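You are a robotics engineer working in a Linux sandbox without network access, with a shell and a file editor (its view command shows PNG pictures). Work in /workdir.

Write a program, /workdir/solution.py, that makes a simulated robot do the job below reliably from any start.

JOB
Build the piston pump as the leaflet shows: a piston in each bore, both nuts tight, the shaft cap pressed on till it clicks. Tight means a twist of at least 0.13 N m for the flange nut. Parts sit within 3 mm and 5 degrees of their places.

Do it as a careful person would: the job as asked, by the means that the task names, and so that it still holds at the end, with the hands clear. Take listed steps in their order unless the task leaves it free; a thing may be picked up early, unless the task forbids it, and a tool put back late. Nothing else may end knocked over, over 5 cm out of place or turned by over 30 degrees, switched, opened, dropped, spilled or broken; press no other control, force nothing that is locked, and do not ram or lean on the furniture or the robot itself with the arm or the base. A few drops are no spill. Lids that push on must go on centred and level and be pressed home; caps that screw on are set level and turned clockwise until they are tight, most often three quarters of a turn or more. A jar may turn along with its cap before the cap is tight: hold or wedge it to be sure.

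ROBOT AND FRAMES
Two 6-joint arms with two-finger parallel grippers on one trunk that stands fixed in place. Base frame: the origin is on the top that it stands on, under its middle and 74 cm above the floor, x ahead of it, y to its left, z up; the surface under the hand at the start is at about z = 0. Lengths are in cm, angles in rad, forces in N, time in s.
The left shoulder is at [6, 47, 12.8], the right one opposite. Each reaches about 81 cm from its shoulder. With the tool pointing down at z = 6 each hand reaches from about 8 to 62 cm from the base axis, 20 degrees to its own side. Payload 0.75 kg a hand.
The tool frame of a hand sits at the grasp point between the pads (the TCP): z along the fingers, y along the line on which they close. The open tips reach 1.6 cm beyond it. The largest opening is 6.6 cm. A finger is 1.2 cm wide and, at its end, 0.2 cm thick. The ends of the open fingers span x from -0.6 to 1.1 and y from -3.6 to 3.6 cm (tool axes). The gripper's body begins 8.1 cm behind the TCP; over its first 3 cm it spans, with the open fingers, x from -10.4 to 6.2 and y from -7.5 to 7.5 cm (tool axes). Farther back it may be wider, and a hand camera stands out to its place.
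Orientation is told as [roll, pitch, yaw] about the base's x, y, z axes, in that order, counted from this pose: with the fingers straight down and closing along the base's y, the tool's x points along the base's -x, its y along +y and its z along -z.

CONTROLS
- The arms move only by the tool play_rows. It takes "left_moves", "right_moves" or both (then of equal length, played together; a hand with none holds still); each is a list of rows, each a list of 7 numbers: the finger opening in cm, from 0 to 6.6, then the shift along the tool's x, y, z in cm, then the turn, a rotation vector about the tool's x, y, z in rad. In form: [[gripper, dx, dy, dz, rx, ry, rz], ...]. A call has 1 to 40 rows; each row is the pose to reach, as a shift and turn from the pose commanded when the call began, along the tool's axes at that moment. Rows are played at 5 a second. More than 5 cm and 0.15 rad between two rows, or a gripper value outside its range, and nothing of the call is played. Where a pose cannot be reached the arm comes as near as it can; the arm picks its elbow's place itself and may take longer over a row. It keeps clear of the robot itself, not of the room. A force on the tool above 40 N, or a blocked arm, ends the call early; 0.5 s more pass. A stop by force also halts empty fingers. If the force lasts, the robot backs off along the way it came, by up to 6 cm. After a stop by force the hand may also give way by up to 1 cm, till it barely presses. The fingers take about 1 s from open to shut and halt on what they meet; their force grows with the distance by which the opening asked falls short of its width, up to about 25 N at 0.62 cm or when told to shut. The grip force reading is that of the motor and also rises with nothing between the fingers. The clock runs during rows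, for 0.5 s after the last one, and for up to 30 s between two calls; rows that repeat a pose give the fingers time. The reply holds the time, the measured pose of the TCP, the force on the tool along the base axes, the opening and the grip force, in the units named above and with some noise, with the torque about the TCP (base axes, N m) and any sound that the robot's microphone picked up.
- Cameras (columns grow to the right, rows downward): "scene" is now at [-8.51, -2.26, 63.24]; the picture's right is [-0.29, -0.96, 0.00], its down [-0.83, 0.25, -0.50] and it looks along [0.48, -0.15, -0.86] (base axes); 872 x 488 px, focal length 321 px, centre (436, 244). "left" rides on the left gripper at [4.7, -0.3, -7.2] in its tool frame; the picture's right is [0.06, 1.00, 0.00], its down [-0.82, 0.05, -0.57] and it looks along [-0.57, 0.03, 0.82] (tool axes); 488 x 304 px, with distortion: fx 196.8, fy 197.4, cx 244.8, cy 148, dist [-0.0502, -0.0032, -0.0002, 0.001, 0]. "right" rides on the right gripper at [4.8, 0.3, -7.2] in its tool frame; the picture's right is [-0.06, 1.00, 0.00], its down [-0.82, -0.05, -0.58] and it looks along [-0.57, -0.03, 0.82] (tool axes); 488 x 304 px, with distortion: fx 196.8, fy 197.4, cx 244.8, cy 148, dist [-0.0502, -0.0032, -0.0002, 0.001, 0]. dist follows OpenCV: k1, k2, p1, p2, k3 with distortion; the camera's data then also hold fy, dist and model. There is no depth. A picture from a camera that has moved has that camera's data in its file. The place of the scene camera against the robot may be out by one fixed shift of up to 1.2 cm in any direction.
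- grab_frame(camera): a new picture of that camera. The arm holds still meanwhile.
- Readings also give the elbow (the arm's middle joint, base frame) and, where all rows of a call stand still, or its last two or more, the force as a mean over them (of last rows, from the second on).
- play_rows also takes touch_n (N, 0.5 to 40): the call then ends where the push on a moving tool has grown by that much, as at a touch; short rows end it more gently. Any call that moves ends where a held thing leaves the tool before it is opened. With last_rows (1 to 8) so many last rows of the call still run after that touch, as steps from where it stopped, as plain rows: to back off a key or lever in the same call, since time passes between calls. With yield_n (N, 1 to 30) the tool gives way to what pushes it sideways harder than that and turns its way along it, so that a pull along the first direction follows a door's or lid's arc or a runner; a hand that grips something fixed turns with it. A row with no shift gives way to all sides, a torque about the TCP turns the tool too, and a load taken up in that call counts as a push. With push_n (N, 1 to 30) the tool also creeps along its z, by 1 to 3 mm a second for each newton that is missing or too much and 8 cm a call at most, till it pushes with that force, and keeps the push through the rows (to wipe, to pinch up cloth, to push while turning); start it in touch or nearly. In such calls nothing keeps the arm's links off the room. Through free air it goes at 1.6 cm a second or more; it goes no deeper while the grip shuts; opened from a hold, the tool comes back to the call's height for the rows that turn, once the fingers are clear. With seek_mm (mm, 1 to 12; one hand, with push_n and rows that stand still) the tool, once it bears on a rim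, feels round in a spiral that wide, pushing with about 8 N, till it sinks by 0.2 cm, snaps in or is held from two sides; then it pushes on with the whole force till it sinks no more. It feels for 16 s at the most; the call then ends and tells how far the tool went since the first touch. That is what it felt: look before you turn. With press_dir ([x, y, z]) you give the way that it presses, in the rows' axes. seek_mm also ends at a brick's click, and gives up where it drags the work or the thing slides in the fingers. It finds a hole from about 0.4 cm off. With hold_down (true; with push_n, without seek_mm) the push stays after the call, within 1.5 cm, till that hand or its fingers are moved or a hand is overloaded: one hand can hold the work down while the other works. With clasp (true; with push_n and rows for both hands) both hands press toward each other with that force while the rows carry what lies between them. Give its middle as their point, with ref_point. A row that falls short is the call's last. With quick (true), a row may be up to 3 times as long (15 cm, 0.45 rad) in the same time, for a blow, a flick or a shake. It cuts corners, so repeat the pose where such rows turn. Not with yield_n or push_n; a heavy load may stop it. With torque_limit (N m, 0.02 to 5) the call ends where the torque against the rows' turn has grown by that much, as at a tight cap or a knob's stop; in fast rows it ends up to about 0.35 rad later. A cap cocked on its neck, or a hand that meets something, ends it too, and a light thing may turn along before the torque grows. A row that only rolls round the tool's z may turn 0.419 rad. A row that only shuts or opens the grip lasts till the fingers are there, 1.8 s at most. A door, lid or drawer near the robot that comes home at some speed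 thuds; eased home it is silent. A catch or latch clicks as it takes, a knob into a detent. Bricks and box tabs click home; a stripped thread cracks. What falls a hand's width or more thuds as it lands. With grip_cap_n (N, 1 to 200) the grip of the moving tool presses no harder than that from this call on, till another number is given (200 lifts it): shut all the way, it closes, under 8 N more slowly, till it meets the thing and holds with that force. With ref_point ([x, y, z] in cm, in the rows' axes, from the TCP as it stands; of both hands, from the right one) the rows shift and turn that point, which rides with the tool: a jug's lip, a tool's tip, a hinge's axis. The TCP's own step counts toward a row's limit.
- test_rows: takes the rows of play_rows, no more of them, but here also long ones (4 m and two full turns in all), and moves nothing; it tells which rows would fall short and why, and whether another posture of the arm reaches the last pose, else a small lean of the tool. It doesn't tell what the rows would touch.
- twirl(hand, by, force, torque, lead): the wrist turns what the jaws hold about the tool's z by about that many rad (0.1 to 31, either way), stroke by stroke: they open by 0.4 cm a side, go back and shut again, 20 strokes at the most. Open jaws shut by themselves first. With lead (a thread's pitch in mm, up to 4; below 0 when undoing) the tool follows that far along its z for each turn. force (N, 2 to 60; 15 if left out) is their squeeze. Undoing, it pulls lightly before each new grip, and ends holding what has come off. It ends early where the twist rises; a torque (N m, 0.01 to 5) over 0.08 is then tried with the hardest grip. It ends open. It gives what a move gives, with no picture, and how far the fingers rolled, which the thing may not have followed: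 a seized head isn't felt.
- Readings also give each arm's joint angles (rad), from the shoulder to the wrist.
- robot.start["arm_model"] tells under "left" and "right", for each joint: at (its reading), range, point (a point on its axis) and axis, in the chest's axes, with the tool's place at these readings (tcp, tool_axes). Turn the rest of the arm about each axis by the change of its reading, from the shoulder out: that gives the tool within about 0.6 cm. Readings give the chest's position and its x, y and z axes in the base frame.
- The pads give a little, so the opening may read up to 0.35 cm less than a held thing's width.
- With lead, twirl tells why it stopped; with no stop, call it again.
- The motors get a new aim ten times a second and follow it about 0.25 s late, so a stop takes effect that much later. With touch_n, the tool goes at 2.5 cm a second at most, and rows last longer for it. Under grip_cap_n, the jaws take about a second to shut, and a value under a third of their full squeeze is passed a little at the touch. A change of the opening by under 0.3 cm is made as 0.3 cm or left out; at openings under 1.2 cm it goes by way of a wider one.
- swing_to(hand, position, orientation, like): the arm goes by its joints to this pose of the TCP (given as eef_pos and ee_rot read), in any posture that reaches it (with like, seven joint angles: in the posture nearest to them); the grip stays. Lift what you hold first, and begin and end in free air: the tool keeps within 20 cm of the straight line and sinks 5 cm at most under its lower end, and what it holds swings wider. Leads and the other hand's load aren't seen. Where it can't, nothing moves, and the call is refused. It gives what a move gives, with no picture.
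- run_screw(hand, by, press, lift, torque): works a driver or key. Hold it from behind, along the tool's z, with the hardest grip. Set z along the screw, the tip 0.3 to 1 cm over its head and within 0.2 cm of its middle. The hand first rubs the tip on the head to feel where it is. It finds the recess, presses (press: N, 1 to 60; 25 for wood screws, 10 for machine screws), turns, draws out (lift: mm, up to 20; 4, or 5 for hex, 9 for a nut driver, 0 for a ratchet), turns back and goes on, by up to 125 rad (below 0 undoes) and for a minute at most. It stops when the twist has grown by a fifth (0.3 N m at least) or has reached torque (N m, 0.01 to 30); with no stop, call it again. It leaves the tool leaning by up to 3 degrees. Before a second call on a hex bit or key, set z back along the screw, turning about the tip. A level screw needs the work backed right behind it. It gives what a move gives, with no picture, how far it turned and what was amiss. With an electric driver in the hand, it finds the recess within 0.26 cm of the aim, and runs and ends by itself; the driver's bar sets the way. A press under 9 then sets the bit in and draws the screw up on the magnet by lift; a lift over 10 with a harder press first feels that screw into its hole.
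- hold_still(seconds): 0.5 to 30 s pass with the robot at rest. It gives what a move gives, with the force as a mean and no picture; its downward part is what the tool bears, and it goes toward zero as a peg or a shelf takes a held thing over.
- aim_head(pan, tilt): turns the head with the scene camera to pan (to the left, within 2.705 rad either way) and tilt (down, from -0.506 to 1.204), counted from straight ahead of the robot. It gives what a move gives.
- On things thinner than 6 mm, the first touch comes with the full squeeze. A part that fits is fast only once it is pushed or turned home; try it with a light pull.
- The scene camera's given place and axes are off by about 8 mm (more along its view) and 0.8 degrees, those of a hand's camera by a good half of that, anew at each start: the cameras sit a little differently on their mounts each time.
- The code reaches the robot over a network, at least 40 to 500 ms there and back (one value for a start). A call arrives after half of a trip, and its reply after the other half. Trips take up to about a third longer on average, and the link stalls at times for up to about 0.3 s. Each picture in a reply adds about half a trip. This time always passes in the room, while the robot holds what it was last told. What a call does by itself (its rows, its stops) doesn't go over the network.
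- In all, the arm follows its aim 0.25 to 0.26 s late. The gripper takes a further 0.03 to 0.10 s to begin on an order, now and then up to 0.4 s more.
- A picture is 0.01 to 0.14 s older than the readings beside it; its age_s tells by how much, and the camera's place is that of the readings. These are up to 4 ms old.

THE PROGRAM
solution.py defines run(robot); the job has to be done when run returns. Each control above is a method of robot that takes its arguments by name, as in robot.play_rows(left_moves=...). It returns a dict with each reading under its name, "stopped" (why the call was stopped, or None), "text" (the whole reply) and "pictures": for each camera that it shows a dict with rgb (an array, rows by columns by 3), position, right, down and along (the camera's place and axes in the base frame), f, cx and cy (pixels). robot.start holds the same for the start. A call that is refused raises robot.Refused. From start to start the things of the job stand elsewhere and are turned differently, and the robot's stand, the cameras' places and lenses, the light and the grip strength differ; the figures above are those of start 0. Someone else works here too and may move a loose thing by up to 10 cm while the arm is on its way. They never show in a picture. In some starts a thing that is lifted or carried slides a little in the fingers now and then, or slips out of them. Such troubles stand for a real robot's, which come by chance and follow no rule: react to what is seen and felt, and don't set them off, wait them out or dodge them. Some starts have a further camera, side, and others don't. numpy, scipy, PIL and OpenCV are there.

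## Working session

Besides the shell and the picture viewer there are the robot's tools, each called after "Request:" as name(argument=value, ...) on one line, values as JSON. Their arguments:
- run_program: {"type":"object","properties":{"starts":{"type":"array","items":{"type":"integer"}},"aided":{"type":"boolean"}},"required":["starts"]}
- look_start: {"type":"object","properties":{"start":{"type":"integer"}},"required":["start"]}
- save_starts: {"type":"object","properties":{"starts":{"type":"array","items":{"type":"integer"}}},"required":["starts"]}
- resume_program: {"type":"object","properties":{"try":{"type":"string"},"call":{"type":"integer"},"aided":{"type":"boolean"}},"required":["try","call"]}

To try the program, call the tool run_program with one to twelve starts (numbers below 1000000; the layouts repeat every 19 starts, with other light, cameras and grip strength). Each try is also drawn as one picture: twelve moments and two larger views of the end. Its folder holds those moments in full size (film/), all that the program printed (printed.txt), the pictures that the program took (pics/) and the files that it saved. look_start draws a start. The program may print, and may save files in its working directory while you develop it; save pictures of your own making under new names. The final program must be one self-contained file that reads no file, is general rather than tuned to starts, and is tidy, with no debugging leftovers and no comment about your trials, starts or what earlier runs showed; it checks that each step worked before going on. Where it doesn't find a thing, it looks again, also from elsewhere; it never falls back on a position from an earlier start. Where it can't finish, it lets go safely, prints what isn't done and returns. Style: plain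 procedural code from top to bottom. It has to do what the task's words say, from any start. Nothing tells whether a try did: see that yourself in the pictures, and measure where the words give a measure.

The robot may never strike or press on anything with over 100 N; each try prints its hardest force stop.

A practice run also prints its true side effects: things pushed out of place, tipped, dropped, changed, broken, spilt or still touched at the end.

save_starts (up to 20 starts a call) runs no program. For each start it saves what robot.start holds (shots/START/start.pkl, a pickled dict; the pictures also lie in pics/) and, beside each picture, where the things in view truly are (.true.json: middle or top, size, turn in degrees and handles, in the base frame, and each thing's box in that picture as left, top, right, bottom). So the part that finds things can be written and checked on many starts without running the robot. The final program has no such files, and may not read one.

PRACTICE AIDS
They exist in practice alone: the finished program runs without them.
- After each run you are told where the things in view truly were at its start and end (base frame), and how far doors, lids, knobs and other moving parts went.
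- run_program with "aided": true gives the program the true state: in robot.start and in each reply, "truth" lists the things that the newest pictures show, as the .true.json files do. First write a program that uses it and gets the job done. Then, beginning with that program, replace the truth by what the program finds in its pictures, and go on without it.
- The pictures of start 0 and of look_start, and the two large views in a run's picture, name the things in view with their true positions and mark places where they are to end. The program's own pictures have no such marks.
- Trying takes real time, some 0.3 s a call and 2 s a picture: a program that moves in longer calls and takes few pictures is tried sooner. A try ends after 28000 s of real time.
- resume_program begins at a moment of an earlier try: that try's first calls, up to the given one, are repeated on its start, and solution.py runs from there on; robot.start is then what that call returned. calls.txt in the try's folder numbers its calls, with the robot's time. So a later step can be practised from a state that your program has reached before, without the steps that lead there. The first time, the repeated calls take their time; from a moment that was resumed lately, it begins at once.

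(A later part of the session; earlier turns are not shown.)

View /workdir/pics/m0.png

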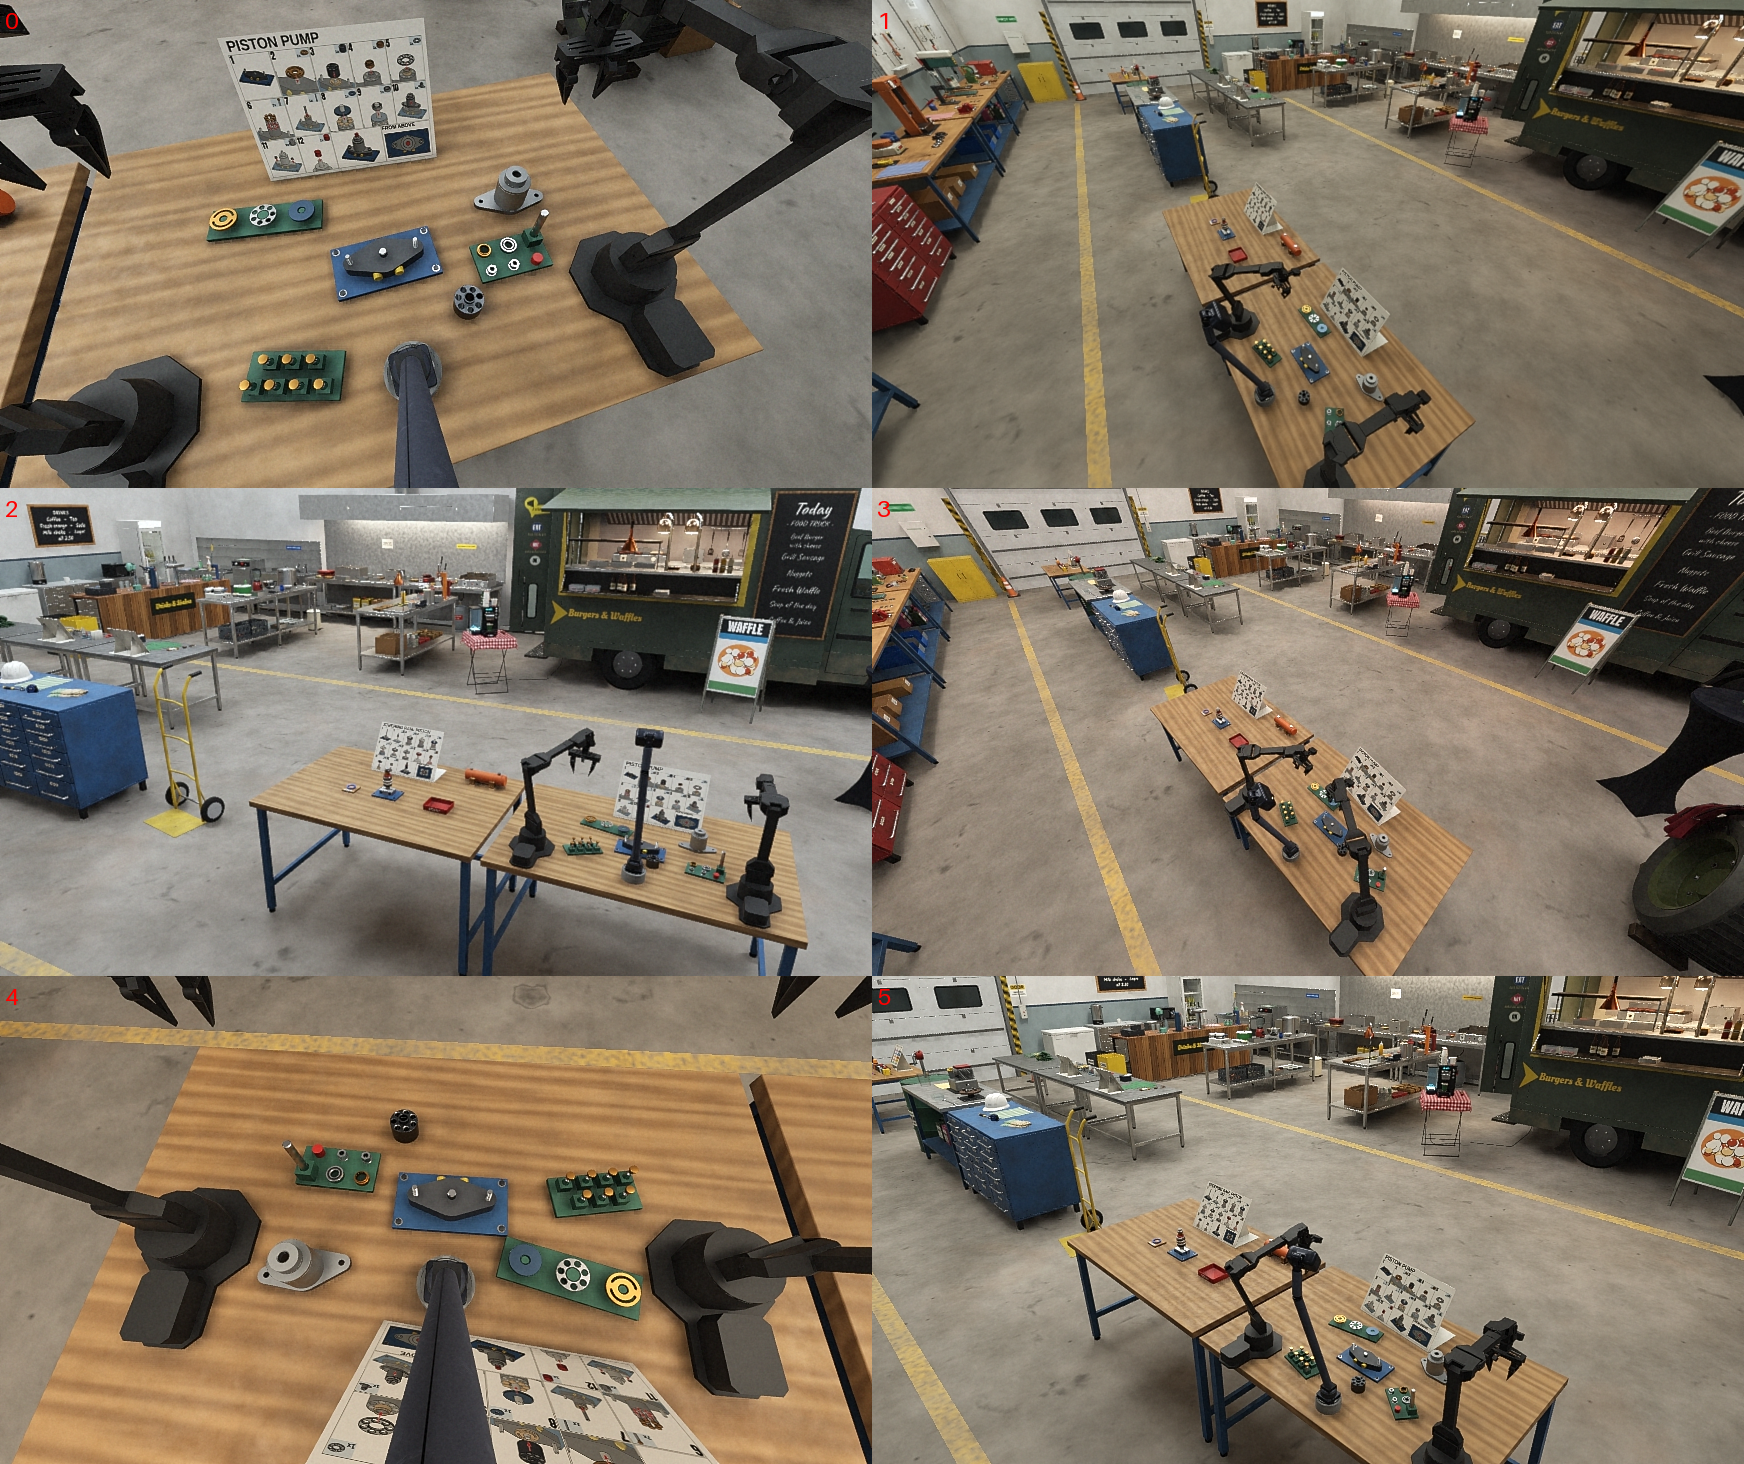

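View /workdir/pics/m1.png

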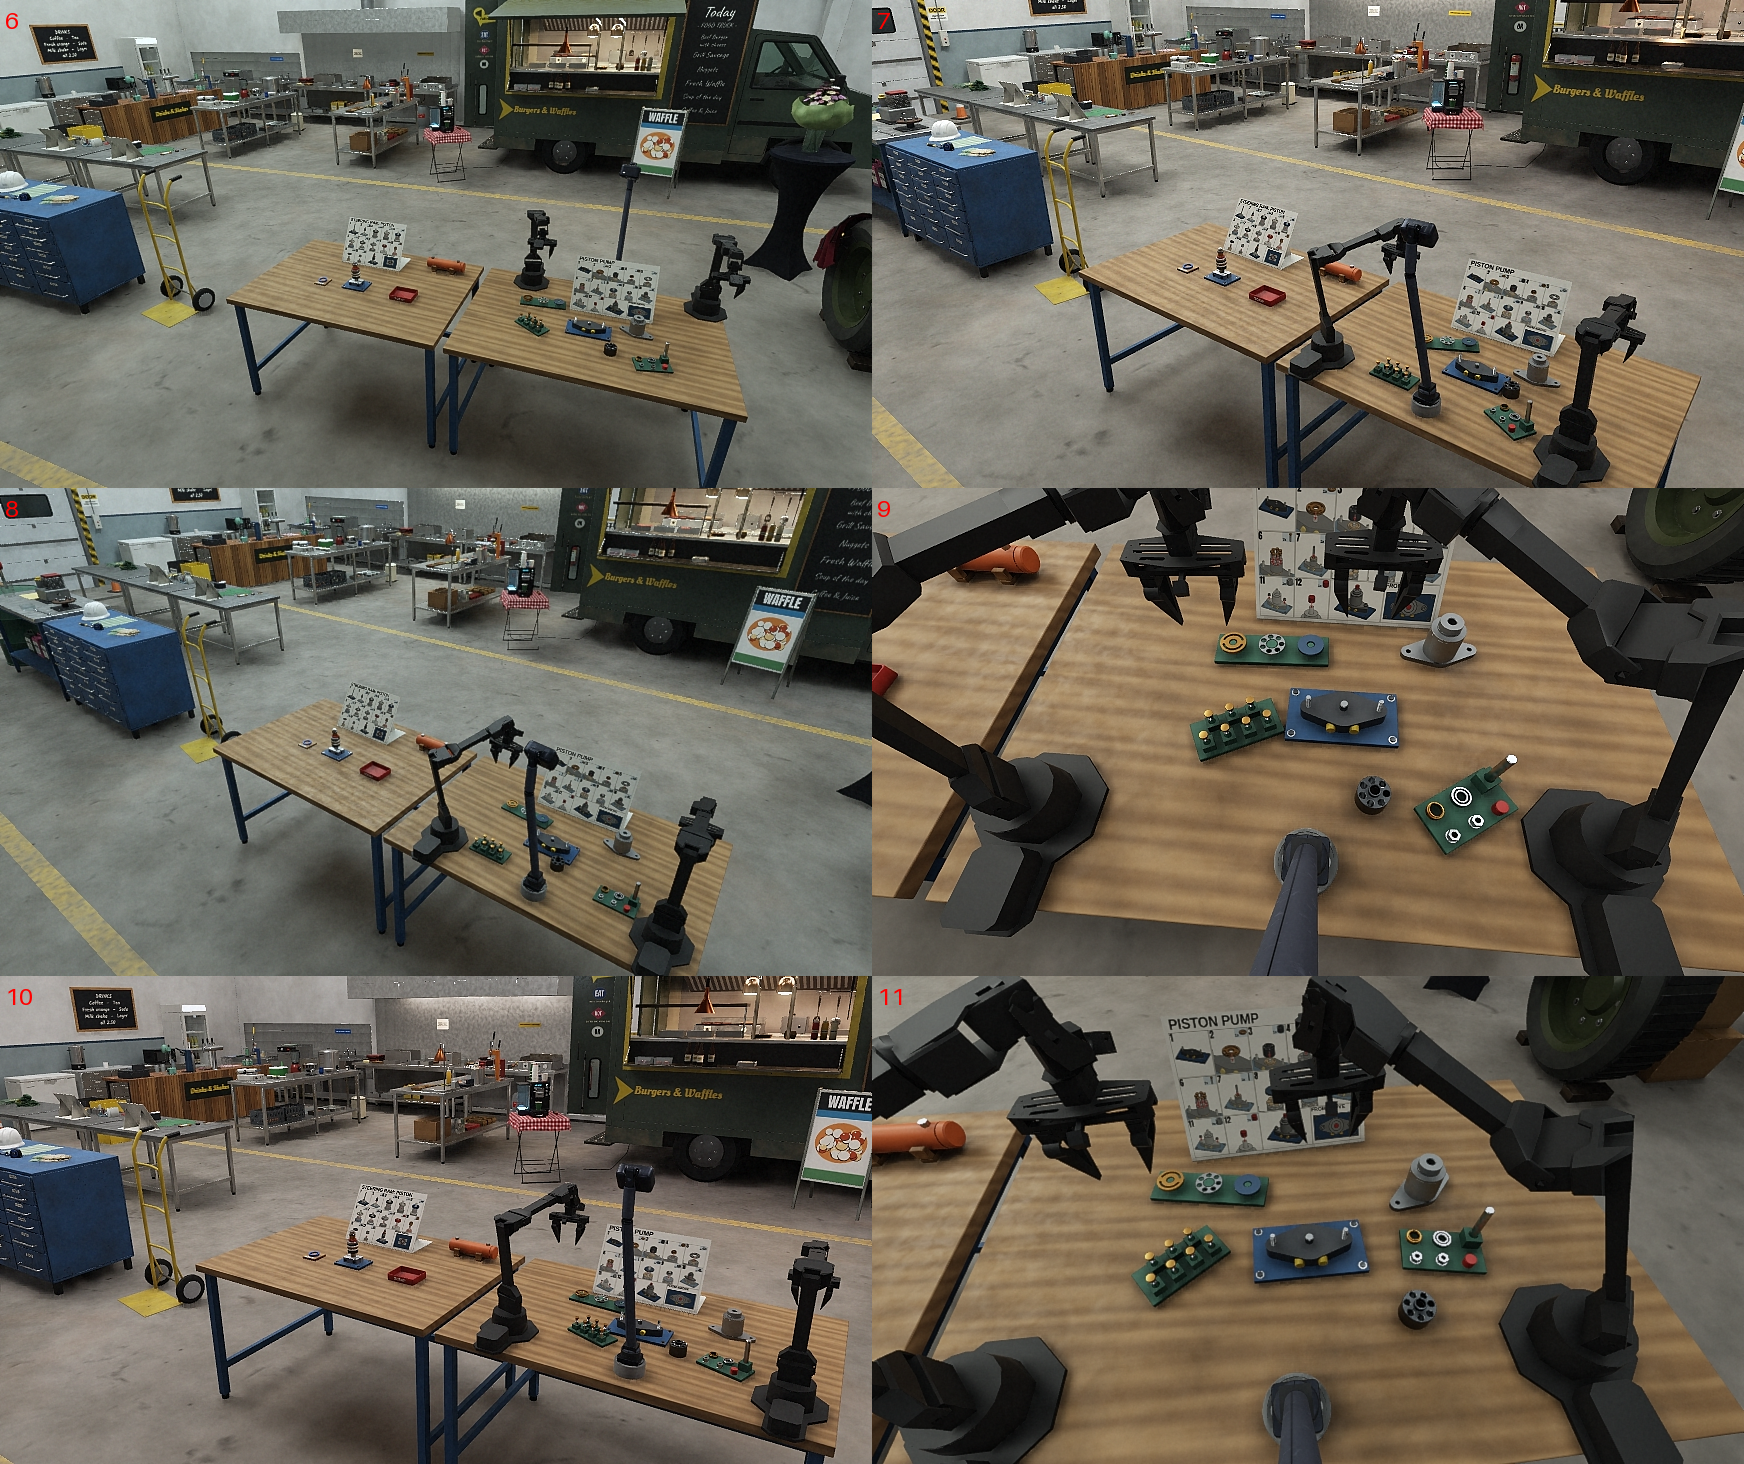

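View /workdir/pics/m2.png

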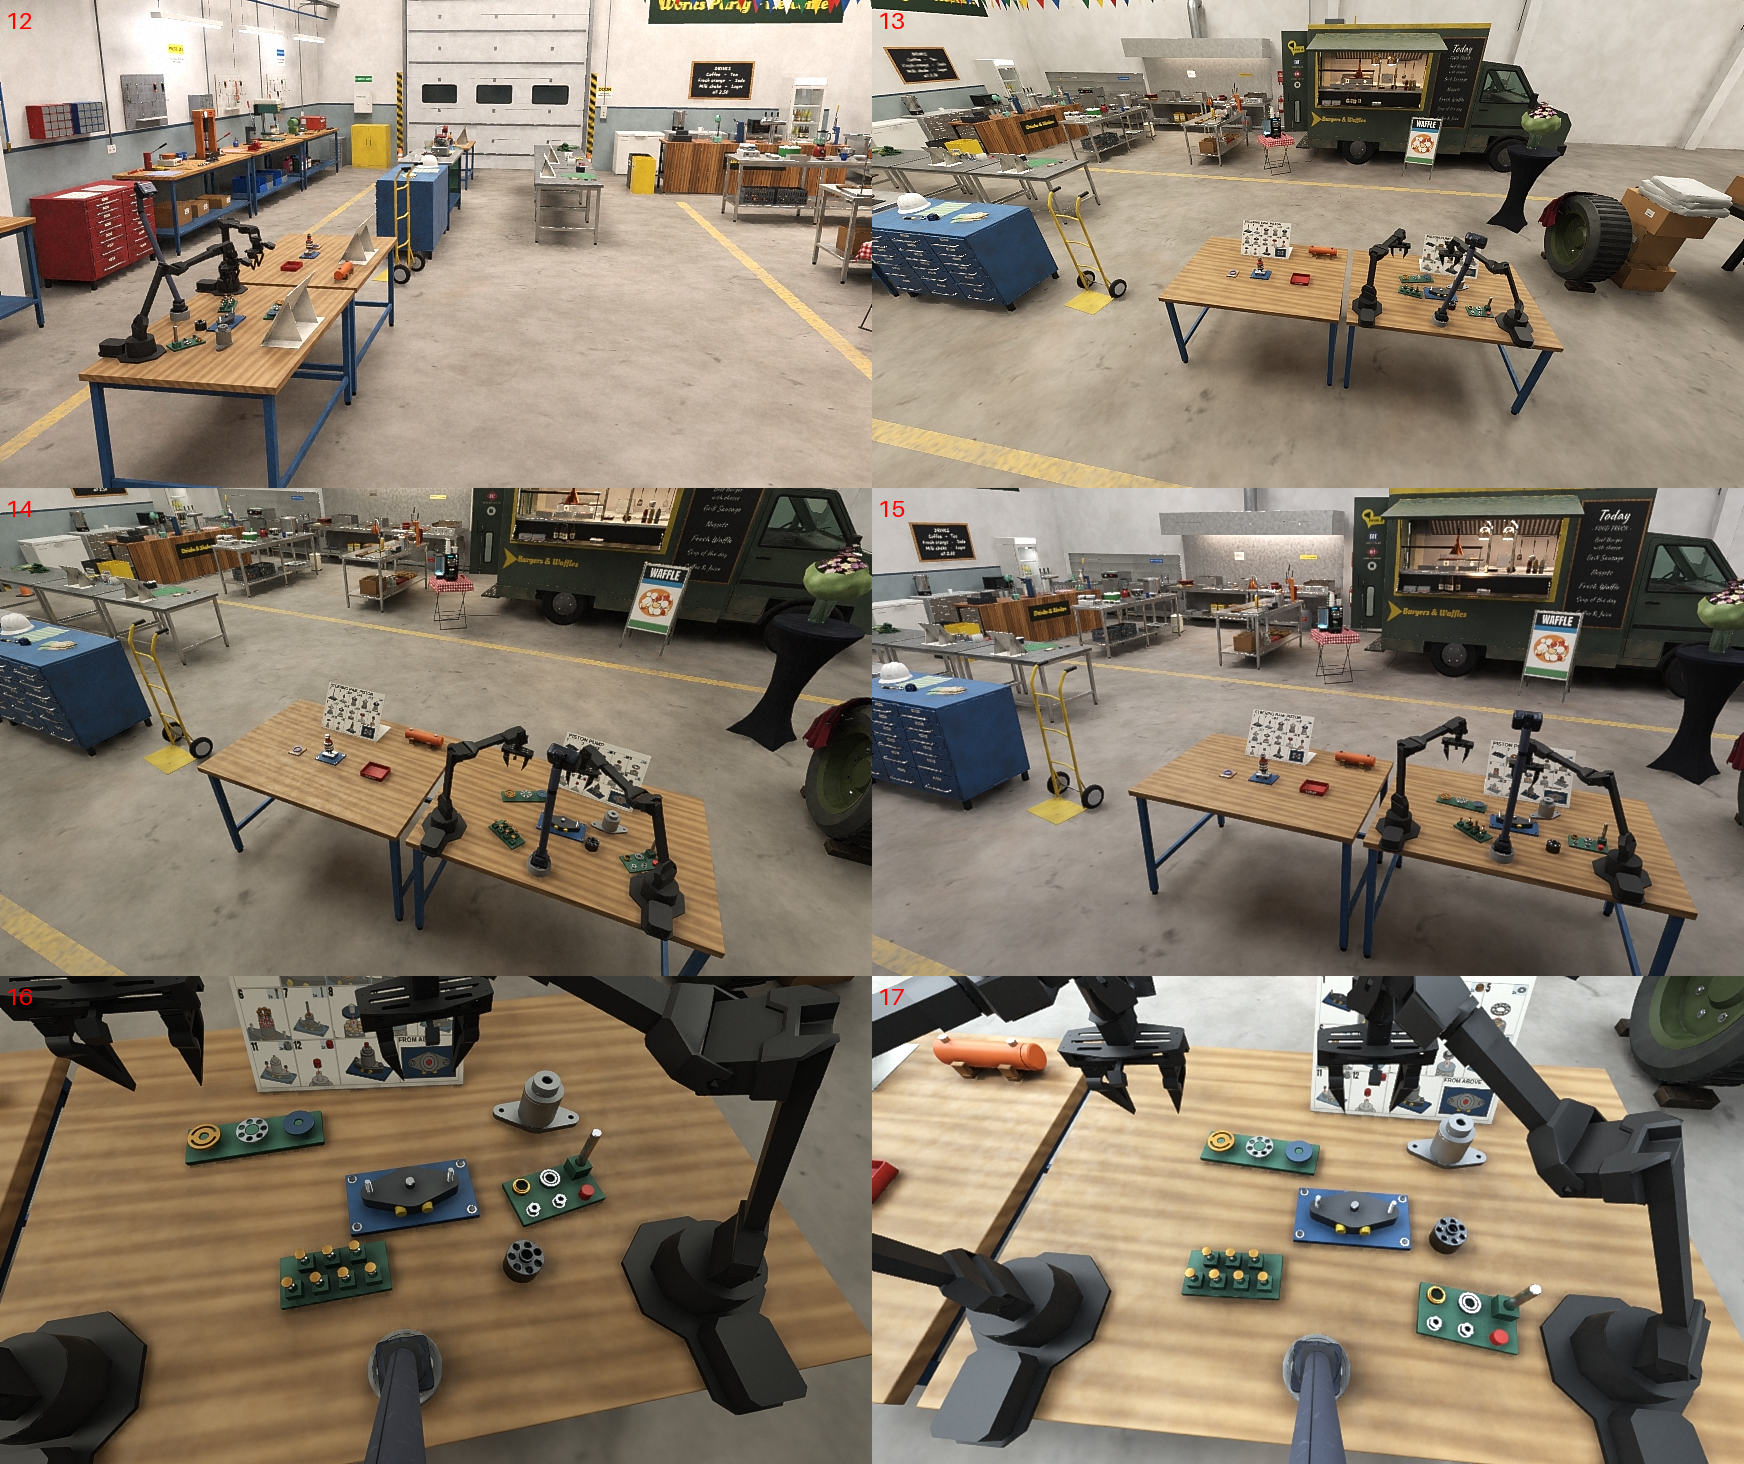

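```bash
cd /workdir; python3 - <<'E'
import json,glob,pickle
import numpy as np
np.set_printoptions(precision=2,suppress=True)
for i in range(19):
    s=pickle.load(open(f'/workdir/shots/{i}/start.pkl','rb'))
    print(i, s['left_eef_pos'], s['right_eef_pos'], s.get('head pan, tilt'), s['chest position'], 'scene',s['pictures']['scene']['position'], s['pictures']['scene']['f'], s['pictures']['scene']['rgb'].shape, s['pictures']['left']['f'],s['pictures']['left']['rgb'].shape, s['arm_model']['left']['point'][1], (s['pictures']['side']['position'],s['pictures']['side']['f'],s['pictures']['side']['rgb'].shape) if 'side' in s['pictures'] else None)
s=pickle.load(open(f'/workdir/shots/1/start.pkl','rb'))
print(s['text'])
for i in range(19):
    d={}
    for f in glob.glob(f'/workdir/shots/{i}/pics/*.true.json'):
        for t in json.load(open(f))['things']:
            d[(t['name'],tuple(t['centre']))]=t
    out={}
    for (n,c),t in d.items():
        out.setdefault(n,[]).append((c[:2],t['yaw']))
    print(i,{n:(v[0] if len(v)==1 else (len(v),np.mean([a for a,b in v],0).round(1).tolist(),v[0][1])) for n,v in sorted(out.items()) if n not in('valve plate','thrust plate','guide collar','drive shaft')})
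E
python3 -c "
from PIL import Image, ImageDraw
import os
L=[i for i in range(19) if os.path.exists(f'shots/{i}/pics/000_side.png')]
for k in range(2):
    W=Image.new('RGB',(640*3,360*3))
    for j,i in enumerate(L[k*9:k*9+9]):
        im=Image.open(f'shots/{i}/pics/000_side.png').convert('RGB').resize((640,360))
        ImageDraw.Draw(im).text((5,5),str(i),fill=(255,0,0),font_size=24)
        W.paste(im,((j%3)*640,(j//3)*360))
    W.save(f'pics/m{k}.png')
"
```

```text
0 [27.86, 31.27, 34.52] [39.61, -46.98, 20.45] [-0.293, 1.044] [0.0, -0.0, 12.8] scene [-8.51 -2.26 63.24] 321.4 (488, 872, 3) 196.8 (304, 488, 3) [6.0, 47.0, 0.0] None
1 [28.0, 34.45, 27.2] [39.59, -47.03, 20.44] None [-0.01, -0.01, 12.81] scene [-22.2  -74.83 155.25] 314.3 (488, 872, 3) 196.8 (304, 488, 3) [6.0, 47.0, 0.0] (array([ 190.77, -128.91,  155.53]), 409.8, (504, 896, 3))
2 [28.22, 30.98, 32.65] [39.55, -46.99, 20.4] None [-0.0, 0.01, 12.79] scene [-237.34  -15.72  151.08] 600.6 (488, 872, 3) 196.8 (304, 488, 3) [6.0, 47.0, 0.0] (array([ -31.58, -155.68,  150.87]), 493.0, (504, 896, 3))
3 [32.18, 26.81, 24.07] [28.42, -5.76, 26.91] None [0.01, 0.01, 12.79] scene [-41.78 -57.88 158.78] 275.1 (488, 872, 3) 196.8 (304, 488, 3) [6.0, 47.0, 0.0] (array([-208.38,   81.13,  159.29]), 321.1, (504, 896, 3))
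4 [39.62, 47.05, 20.47] [28.94, -38.75, 34.18] [0.082, 1.201] [-0.01, -0.02, 12.79] scene [-9.62  0.52 62.12] 326.8 (488, 872, 3) 196.8 (304, 488, 3) [6.0, 47.0, 0.0] None
5 [28.52, 42.79, 30.97] [39.59, -46.97, 20.44] None [-0.0, 0.0, 12.8] scene [-120.81 -106.79  157.04] 557.7 (488, 872, 3) 196.8 (304, 488, 3) [6.0, 47.0, 0.0] (array([-81.65, -44.98, 141.08]), 371.6, (504, 896, 3))
6 [39.71, 46.94, 29.42] [29.86, -38.69, 29.86] None [0.01, -0.01, 12.8] scene [265.39  -6.12 145.41] 482.2 (488, 872, 3) 196.8 (304, 488, 3) [6.0, 47.0, 0.0] (array([ 71.12, 126.12, 114.78]), 466.6, (504, 896, 3))
7 [29.08, 30.19, 32.19] [39.58, -47.07, 20.43] None [0.0, -0.01, 12.79] scene [-164.02  -82.37  137.24] 637.1 (488, 872, 3) 196.8 (304, 488, 3) [6.0, 47.0, 0.0] (array([-119.66,  -23.67,  123.49]), 437.1, (504, 896, 3))
8 [27.86, 31.26, 34.75] [39.61, -46.95, 20.48] None [-0.0, 0.0, 12.79] scene [-137.4   -49.25  147.39] 490.8 (488, 872, 3) 196.8 (304, 488, 3) [6.0, 47.0, 0.0] (array([  82.65, -116.11,  139.93]), 360.3, (504, 896, 3))
9 [30.77, 17.62, 24.05] [34.6, -7.63, 23.84] [0.082, 1.08] [0.01, 0.0, 12.78] scene [-8.51  0.61 62.96] 357.4 (488, 872, 3) 196.8 (304, 488, 3) [6.0, 47.0, 0.0] (array([-93.65, -12.57, 157.3 ]), 292.7, (504, 896, 3))
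10 [33.55, 36.04, 29.44] [39.58, -46.97, 20.4] None [0.0, 0.0, 12.79] scene [-198.32  -52.25  117.25] 670.4 (488, 872, 3) 196.8 (304, 488, 3) [6.0, 47.0, 0.0] (array([  43.29, -106.99,  105.65]), 397.5, (504, 896, 3))
11 [28.66, 20.77, 28.18] [34.46, -8.28, 26.07] [-0.113, 0.976] [-0.0, 0.01, 12.81] scene [-7.67 -0.95 63.8 ] 367.7 (488, 872, 3) 196.8 (304, 488, 3) [6.0, 47.0, 0.0] None
12 [34.7, 23.39, 24.09] [34.43, -8.57, 23.96] None [-0.01, 0.01, 12.8] scene [ 180.65 -314.15  129.16] 670.4 (488, 872, 3) 196.8 (304, 488, 3) [6.0, 47.0, 0.0] (array([-22.11, -76.26, 101.81]), 337.8, (504, 896, 3))
13 [38.06, 27.71, 24.06] [28.53, -5.27, 26.68] None [0.01, -0.01, 12.81] scene [-168.71   57.31  154.86] 327.4 (488, 872, 3) 196.8 (304, 488, 3) [6.0, 47.0, 0.0] (array([ 34.49, 952.15, 155.34]), 273.4, (504, 896, 3))
14 [35.33, 22.42, 24.09] [34.5, -8.06, 23.91] None [-0.0, -0.01, 12.81] scene [-128.13   -6.4   148.48] 415.1 (488, 872, 3) 196.8 (304, 488, 3) [6.0, 47.0, 0.0] (array([  62.57, -114.43,  112.  ]), 347.4, (504, 896, 3))
15 [32.85, 25.97, 28.89] [28.43, -5.74, 23.91] None [0.0, -0.0, 12.82] scene [-199.48   13.47  133.89] 494.4 (488, 872, 3) 196.8 (304, 488, 3) [6.0, 47.0, 0.0] (array([626.88, 828.68, 127.27]), 298.3, (504, 896, 3))
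16 [29.41, 19.75, 31.35] [34.21, -9.3, 23.9] [-0.173, 1.082] [0.01, -0.0, 12.8] scene [-8.62 -1.28 62.94] 400.4 (488, 872, 3) 196.8 (304, 488, 3) [6.0, 47.0, 0.0] None
17 [31.79, 27.22, 24.11] [35.11, -4.91, 23.83] [0.079, 1.058] [0.02, -0.0, 12.8] scene [-8.33  0.61 63.12] 357.9 (488, 872, 3) 196.8 (304, 488, 3) [6.0, 47.0, 0.0] None
18 [28.88, 2.82, 23.89] [28.39, -21.29, 29.52] None [-0.01, 0.0, 12.79] scene [221.8  190.76 134.82] 576.3 (488, 872, 3) 196.8 (304, 488, 3) [6.0, 47.0, 0.0] (array([-11.61, 117.56, 125.9 ]), 417.3, (504, 896, 3))
t: 0.0
left_eef_pos: [28.0, 34.45, 27.2]
left_ee_rot: [0.005, 0.005, 0.0]
left_force: [-0.2, -0.4, 0.1]
left_wrist_torque: [-0.06, -0.02, 0.0]
left_width: 6.6
left_grasp_force: 0.1
left_joint angles: [0.52, -0.335, 0.0, 1.77, -0.002, 1.716, 0.518]
left_elbow: [2.3, 49.11, 43.09]
right_eef_pos: [39.59, -47.03, 20.44]
right_ee_rot: [-0.002, 0.01, -0.002]
right_force: [-0.3, -1.2, 0.0]
right_wrist_torque: [-0.03, 0.03, 0.01]
right_width: 6.6
right_grasp_force: 0.1
right_joint angles: [0.0, -0.068, 0.0, 1.73, -0.002, 1.491, 0.002]
right_elbow: [9.9, -47.0, 43.09]
chest position: [-0.01, -0.01, 12.81]
chest axes: [[1.0, 0.0, 0.0], [0.0, 1.0, 0.0], [0.0, 0.0, 1.0]]
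0 {'cylinder barrel': ((9.4, -13.6), -91.0), 'flange nut': ((14.6, -20.7), -91.0), 'piston': (7, [5.6, 20.5], -106.0), 'pump housing': ((31.3, -31.8), -99.0), 'retainer plate': ((41.8, 23.8), -99.0), 'shaft bearing': ((19.1, -26.3), -91.0)}
1 {'cylinder barrel': ((15.8, -10.8), -86.0), 'leaflet': ((63.9, 14.2), -90.0), 'piston holder': ((10.9, 21.6), -78.0), 'plate holder': ((44.8, 27.1), -88.0), 'pump housing': ((46.8, -22.3), -81.0), 'retainer plate': ((44.8, 27.1), -88.0), 'shaft bearing': ((23.3, -29.6), -125.0), 'shaft holder': ((21.6, -28.5), -125.0)}
2 {'cylinder barrel': ((13.5, -6.5), -120.0), 'flange nut': ((14.3, -27.6), -95.0), 'piston': ((16.8, 22.1), -60.0), 'piston holder': ((13.0, 24.6), -60.0), 'plate holder': ((38.8, 18.2), -100.0), 'pump housing': ((37.6, -24.1), -86.0), 'retainer plate': ((38.8, 18.2), -100.0), 'shaft bearing': ((18.9, -28.5), -95.0), 'shaft cap': ((13.7, -32.5), -95.0), 'shaft holder': ((16.9, -28.3), -95.0)}
3 {'cylinder barrel': ((22.5, -18.9), -109.0), 'flange nut': (2, [19.2, -37.2], -62.0), 'leaflet': ((64.4, -4.6), -101.0), 'piston holder': ((15.1, 21.0), -115.0), 'plate holder': ((41.5, 15.0), -90.0), 'pump housing': ((41.8, -31.8), -98.0), 'retainer plate': ((41.5, 15.0), -90.0), 'shaft bearing': ((24.7, -37.7), -62.0), 'shaft cap': ((22.5, -43.9), -62.0), 'shaft holder': ((22.9, -38.6), -62.0)}
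4 {'cylinder barrel': ((33.0, 10.9), 97.0), 'flange nut': ((25.0, 17.9), 87.0), 'piston': (7, [20.9, -27.9], 100.0), 'pump housing': ((1.4, 25.9), 104.0), 'retainer plate': ((3.6, -22.0), 77.0), 'shaft bearing': ((20.6, 23.6), 87.0)}
5 {'cylinder barrel': ((15.0, -2.3), -94.0), 'flange nut': (2, [19.8, -15.8], -129.0), 'piston holder': ((9.7, 23.2), -102.0), 'plate holder': ((43.8, 22.9), -79.0), 'pump housing': ((44.4, -18.8), -110.0), 'retainer plate': ((43.8, 22.9), -79.0), 'shaft bearing': ((21.5, -21.0), -129.0), 'shaft cap': ((15.0, -21.4), -129.0), 'shaft holder': ((20.0, -19.7), -129.0)}
6 {'cylinder barrel': ((61.4, 1.3), 121.0), 'flange nut': ((68.7, 15.1), 104.0), 'piston': (7, [52.6, -38.0], 57.0), 'pump housing': ((40.6, 12.7), 72.0), 'retainer plate': ((28.1, -36.2), 96.0), 'shaft bearing': ((62.9, 19.3), 104.0)}
7 {'cylinder barrel': ((25.8, -19.5), -121.0), 'flange nut': ((10.8, -19.4), -119.0), 'piston': (7, [9.0, 18.3], -91.0), 'pump housing': ((40.2, -23.3), -84.0), 'retainer plate': ((41.2, 13.6), -61.0), 'shaft bearing': ((12.2, -26.4), -119.0)}
8 {'cylinder barrel': ((18.5, -1.9), -83.0), 'flange nut': ((11.8, -22.9), -91.0), 'piston holder': ((10.1, 25.5), -90.0), 'plate holder': ((43.1, 24.4), -96.0), 'pump housing': ((45.5, -20.4), -99.0), 'retainer plate': ((43.1, 24.4), -96.0), 'shaft bearing': ((16.3, -28.4), -91.0), 'shaft cap': ((11.4, -32.9), -91.0), 'shaft holder': ((14.3, -28.4), -91.0)}
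9 {'cylinder barrel': ((12.1, -10.7), -94.0), 'flange nut': ((6.1, -24.0), -57.0), 'piston': (7, [24.0, 15.4], -64.0), 'pump housing': ((47.0, -25.9), -83.0), 'retainer plate': ((44.7, 11.0), -88.0), 'shaft bearing': ((13.0, -26.2), -57.0)}
10 {'cylinder barrel': ((20.4, -10.8), -121.0), 'flange nut': ((17.8, -20.4), -109.0), 'piston': (7, [17.5, 19.2], -113.0), 'pump housing': ((44.5, -24.1), -100.0), 'retainer plate': ((45.7, 25.4), -95.0), 'shaft bearing': ((20.4, -27.1), -109.0)}
11 {'cylinder barrel': ((13.6, -22.4), -87.0), 'flange nut': ((23.9, -25.3), -100.0), 'piston': (7, [27.8, 19.5], -53.0), 'pump housing': ((41.1, -31.3), -62.0), 'retainer plate': ((46.4, 15.0), -100.0), 'shaft bearing': ((27.4, -31.5), -100.0)}
12 {'cylinder barrel': ((18.4, -13.2), -128.0), 'flange nut': ((22.4, -27.6), -128.0), 'piston': (7, [17.6, 19.6], -75.0), 'pump housing': ((38.9, -30.3), -83.0), 'retainer plate': ((47.2, 16.7), -83.0), 'shaft bearing': ((22.6, -34.8), -128.0)}
13 {'cylinder barrel': ((15.8, -10.1), -100.0), 'piston': (7, [27.1, 15.9], -104.0), 'piston holder': ((27.4, 15.9), -104.0), 'pump housing': ((39.6, -19.1), -78.0), 'retainer plate': ((44.2, 10.3), -78.0), 'shaft bearing': ((16.0, -27.9), -86.0)}
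14 {'cylinder barrel': ((21.6, -19.7), -105.0), 'flange nut': (2, [17.4, -39.7], -56.0), 'leaflet': ((65.2, -16.2), -98.0), 'piston holder': ((12.8, 17.9), -123.0), 'plate holder': ((42.4, 16.0), -66.0), 'pump housing': ((37.4, -26.1), -81.0), 'retainer plate': ((42.4, 16.0), -66.0), 'shaft bearing': ((22.8, -39.6), -56.0), 'shaft cap': ((21.4, -46.0), -56.0), 'shaft holder': ((21.2, -40.7), -56.0)}
15 {'cylinder barrel': ((13.6, -21.4), -77.0), 'flange nut': (2, [20.7, -33.5], -92.0), 'leaflet': ((65.6, -10.6), -89.0), 'piston': ((19.6, 15.1), -128.0), 'piston holder': ((15.6, 13.1), -128.0), 'plate holder': ((40.5, 20.6), -97.0), 'pump housing': ((43.9, -19.7), -58.0), 'retainer plate': ((40.5, 20.6), -97.0), 'shaft bearing': ((25.2, -36.7), -92.0), 'shaft cap': ((20.2, -41.0), -92.0), 'shaft holder': ((23.2, -36.6), -92.0)}
16 {'cylinder barrel': ((12.6, -20.5), -77.0), 'flange nut': ((21.5, -25.0), -80.0), 'piston': (7, [16.0, 8.9], -89.0), 'pump housing': ((42.6, -32.0), -107.0), 'retainer plate': ((46.4, 21.9), -89.0), 'shaft bearing': ((27.0, -29.6), -80.0)}
17 {'cylinder barrel': ((25.3, -22.6), -67.0), 'flange nut': ((8.9, -18.8), -98.0), 'piston': (7, [14.6, 15.8], -88.0), 'pump housing': ((46.7, -25.0), -97.0), 'retainer plate': ((43.3, 15.2), -95.0), 'shaft bearing': ((12.7, -24.9), -98.0)}
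18 {'cylinder barrel': ((27.8, 13.4), 133.0), 'piston': (7, [39.4, -3.8], 154.0), 'pump housing': ((-8.0, 14.6), 165.0), 'retainer plate': ((29.4, -26.0), 117.0), 'shaft bearing': ((7.9, 25.5), 112.0), 'shaft cap': ((10.7, 31.4), 112.0)}
```

View /workdir/pics/m0.png

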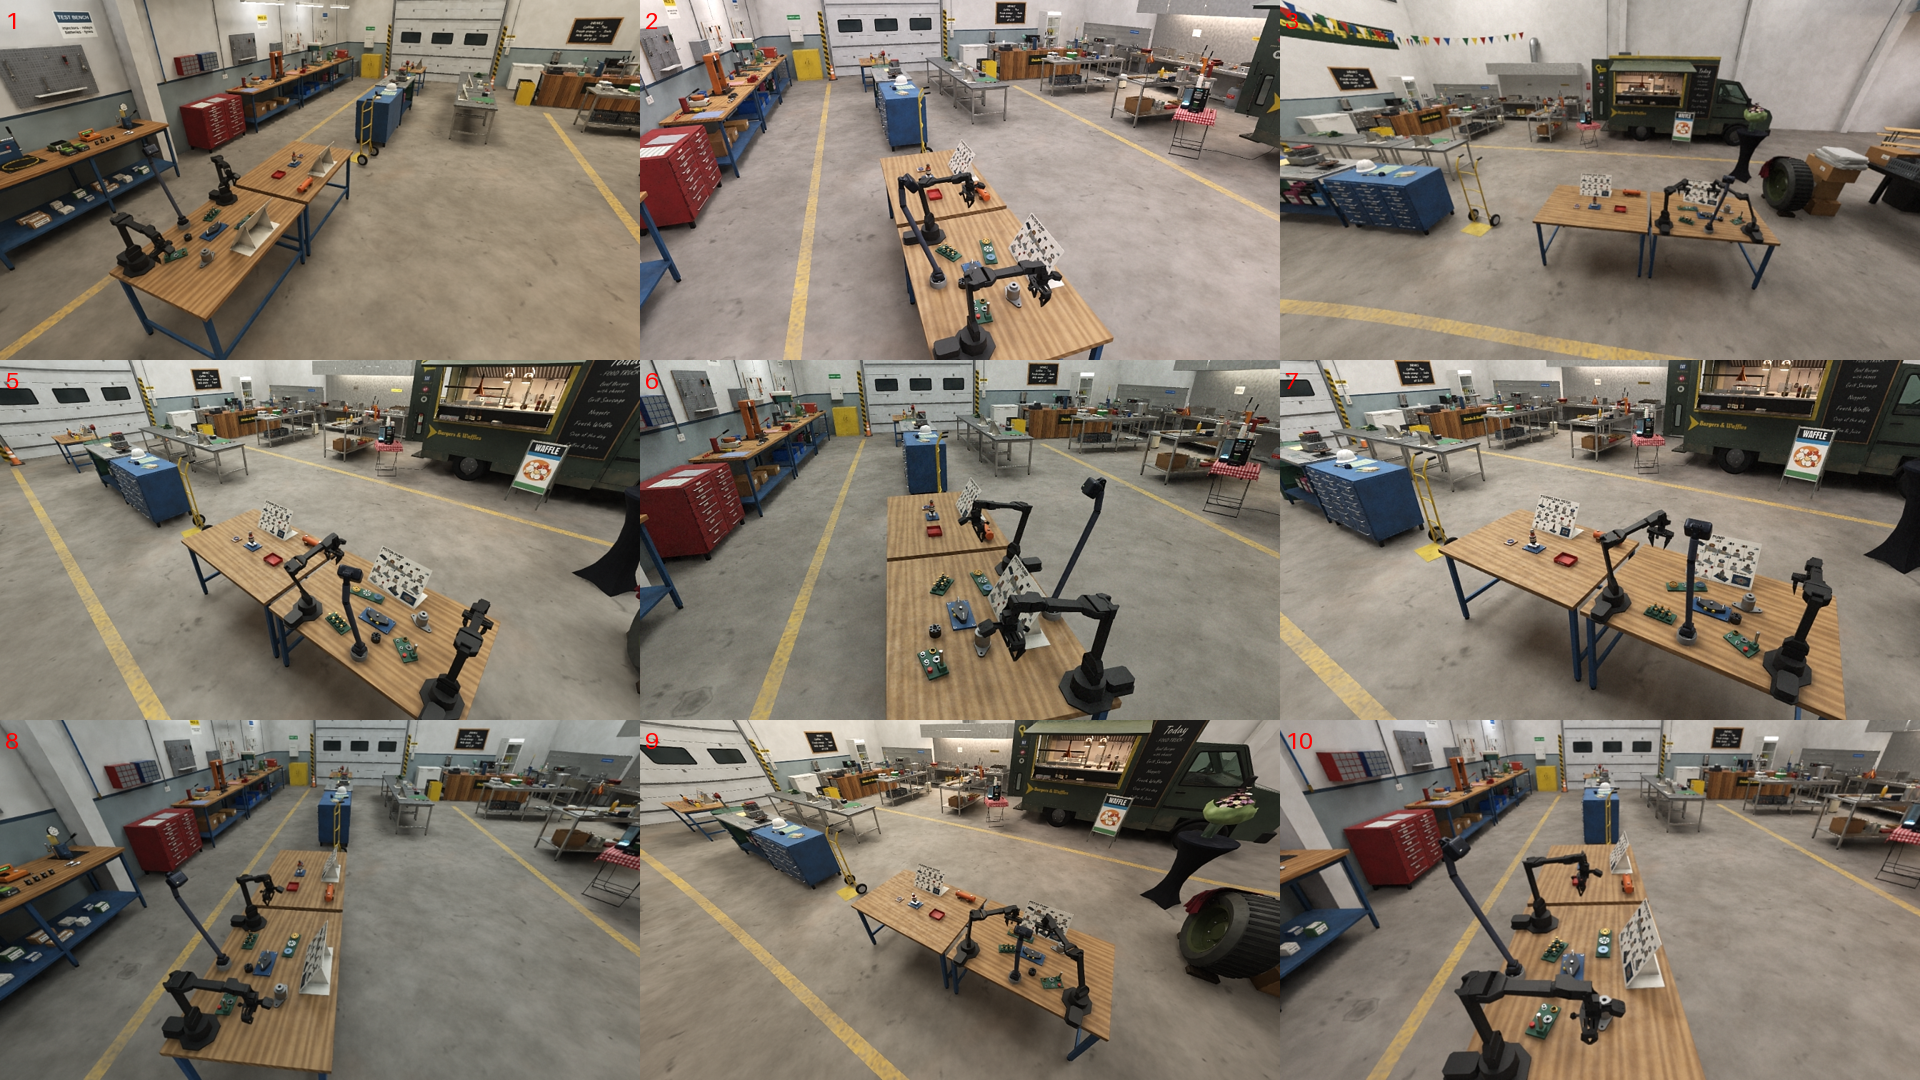

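Request:
look_start(start=18)

```text
t: 0.0
left_eef_pos: [28.88, 2.82, 23.89]
left_ee_rot: [0.012, 0.007, -0.002]
left_force: [0.5, 0.2, -0.4]
left_wrist_torque: [0.01, -0.02, 0.02]
left_width: 6.6
left_grasp_force: 0.0
left_joint angles: [1.093, 0.585, 0.0, 0.67, 0.0, 1.901, 1.089]
left_elbow: [15.9, 27.89, 34.5]
right_eef_pos: [28.39, -21.29, 29.52]
right_ee_rot: [-0.007, 0.003, 0.0]
right_force: [-0.1, 1.3, 0.3]
right_wrist_torque: [0.01, -0.03, 0.02]
right_width: 6.6
right_grasp_force: 0.1
right_joint angles: [0.855, -0.033, 0.0, 1.384, 0.0, 1.798, 0.853]
right_elbow: [9.29, -43.2, 42.98]
chest position: [-0.01, 0.0, 12.79]
chest axes: [[1.0, -0.0002, 0.0], [0.0002, 1.0, 0.0], [0.0, 0.0, 1.0]]
pictures: runs/002_start18/pics/000_scene.png, runs/002_start18/pics/000_right.png, runs/002_start18/pics/000_left.png, runs/002_start18/pics/000_side.png
```

```bash
cd /workdir; cat shots/14/pics/000_scene.true.json; ls
```

```text
{"time_s": 0.0, "things": [{"name": "valve plate", "centre": [39.0, 23.7, 2.7], "size": [5.8, 5.8, 0.6], "yaw": -66.0, "tilt": 0, "foot_top_z": [2.4, 3.0], "box": [504, 302, 515, 310]}, {"name": "cylinder barrel", "centre": [21.6, -19.7, 2.5], "size": [5.8, 5.8, 5.0], "yaw": -105.0, "tilt": 0, "foot_top_z": [0.0, 5.0], "box": [585, 349, 600, 364]}, {"name": "guide collar", "centre": [19.9, -35.0, 1.9], "size": [3.0, 3.0, 1.4], "yaw": -56.0, "tilt": 0, "foot_top_z": [1.2, 2.6], "box": [624, 367, 631, 374]}, {"name": "retainer plate", "centre": [42.4, 16.0, 2.6], "size": [5.8, 5.8, 0.4], "yaw": -66.0, "tilt": 0, "foot_top_z": [2.4, 2.8], "box": [520, 302, 532, 310]}, {"name": "drive shaft", "centre": [26.1, -44.1, 6.6], "size": [1.6, 1.6, 10.8], "yaw": -56.0, "tilt": 0, "foot_top_z": [1.2, 12.0], "box": [649, 351, 656, 365]}, {"name": "thrust plate",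 "centre": [45.9, 8.2, 2.7], "size": [5.8, 5.8, 0.6], "yaw": -66.0, "tilt": 0, "foot_top_z": [2.4, 3.0], "box": [537, 302, 547, 310]}, {"name": "shaft bearing", "centre": [22.8, -39.6, 1.8], "size": [3.5, 3.5, 1.1], "yaw": -56.0, "tilt": 0, "foot_top_z": [1.2, 2.3], "box": [635, 365, 644, 373]}, {"name": "pump housing", "centre": [37.4, -26.1, 4.9], "size": [16.7, 8.0, 9.8], "yaw": -81.0, "tilt": 0, "foot_top_z": [0.0, 9.8], "box": [591, 322, 628, 347]}, {"name": "flange nut", "centre": [16.0, -37.6, 1.9], "size": [2.2, 2.2, 1.4], "yaw": -56.0, "tilt": 0, "foot_top_z": [1.2, 2.6]}, {"name": "flange nut", "centre": [18.7, -41.8, 1.9], "size": [2.2, 2.2, 1.4], "yaw": -56.0, "tilt": 0, "foot_top_z": [1.2, 2.6]}, {"name": "shaft cap", "centre": [21.4, -46.0, 2.2], "size": [2.2, 2.2, 1.9], "yaw": -56.0, "tilt": 0, "foot_top_z": [1.2, 3.1]}, {"name": "plate holder", "centre": [42.4, 16.0, 1.4], "size": [25.0, 8.0, 2.8], "yaw": -66.0, "tilt": 0, "foot_top_z": [0.0, 2.8], "box": [501, 303, 547, 315]}, {"name": "piston holder", "centre": [12.8, 17.9, 1.5], "size": [17.0, 8.4, 3.0], "yaw": -123.0, "tilt": 0, "foot_top_z": [0.0, 3.0], "box": [488, 331, 526, 362]}, {"name": "leaflet", "centre": [65.2, -16.2, 13.3], "size": [42.0, 19.3, 26.5], "yaw": -98.0, "tilt": 0, "foot_top_z": [0.0, 26.5], "box": [558, 244, 651, 325]}, {"name": "shaft holder", "centre": [21.2, -40.7, 2.0], "size": [16.0, 9.0, 4.0], "yaw": -56.0, "tilt": 0, "foot_top_z": [0.0, 4.0], "box": [619, 361, 658, 386]}]}pics
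runs
shots
start0
```

View /workdir/runs/002_start18/pics/000_side.png

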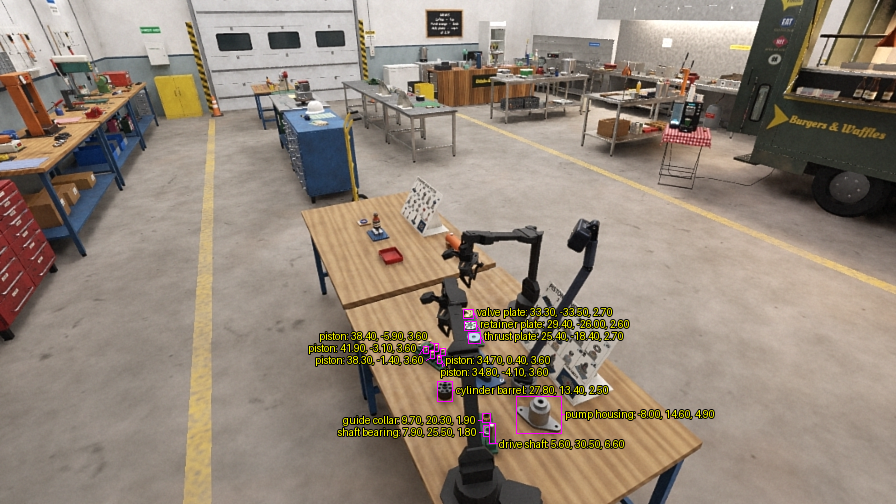

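```bash
cd /workdir; python3 -c "
from PIL import Image, ImageDraw
W=Image.new('RGB',(488*4,304*4))
for j,i in enumerate([4,6,18,9,12,14,16,17]):
  for k,c in enumerate(['left','right']):
    im=Image.open(f'shots/{i}/pics/000_{c}.png').convert('RGB')
    ImageDraw.Draw(im).text((5,5),str(i)+c,fill=(255,0,0),font_size=24)
    n=j*2+k
    W.paste(im,((n%4)*488,(n//4)*304))
W.save(f'pics/m0.png')
"
```

```text
(no output)
```

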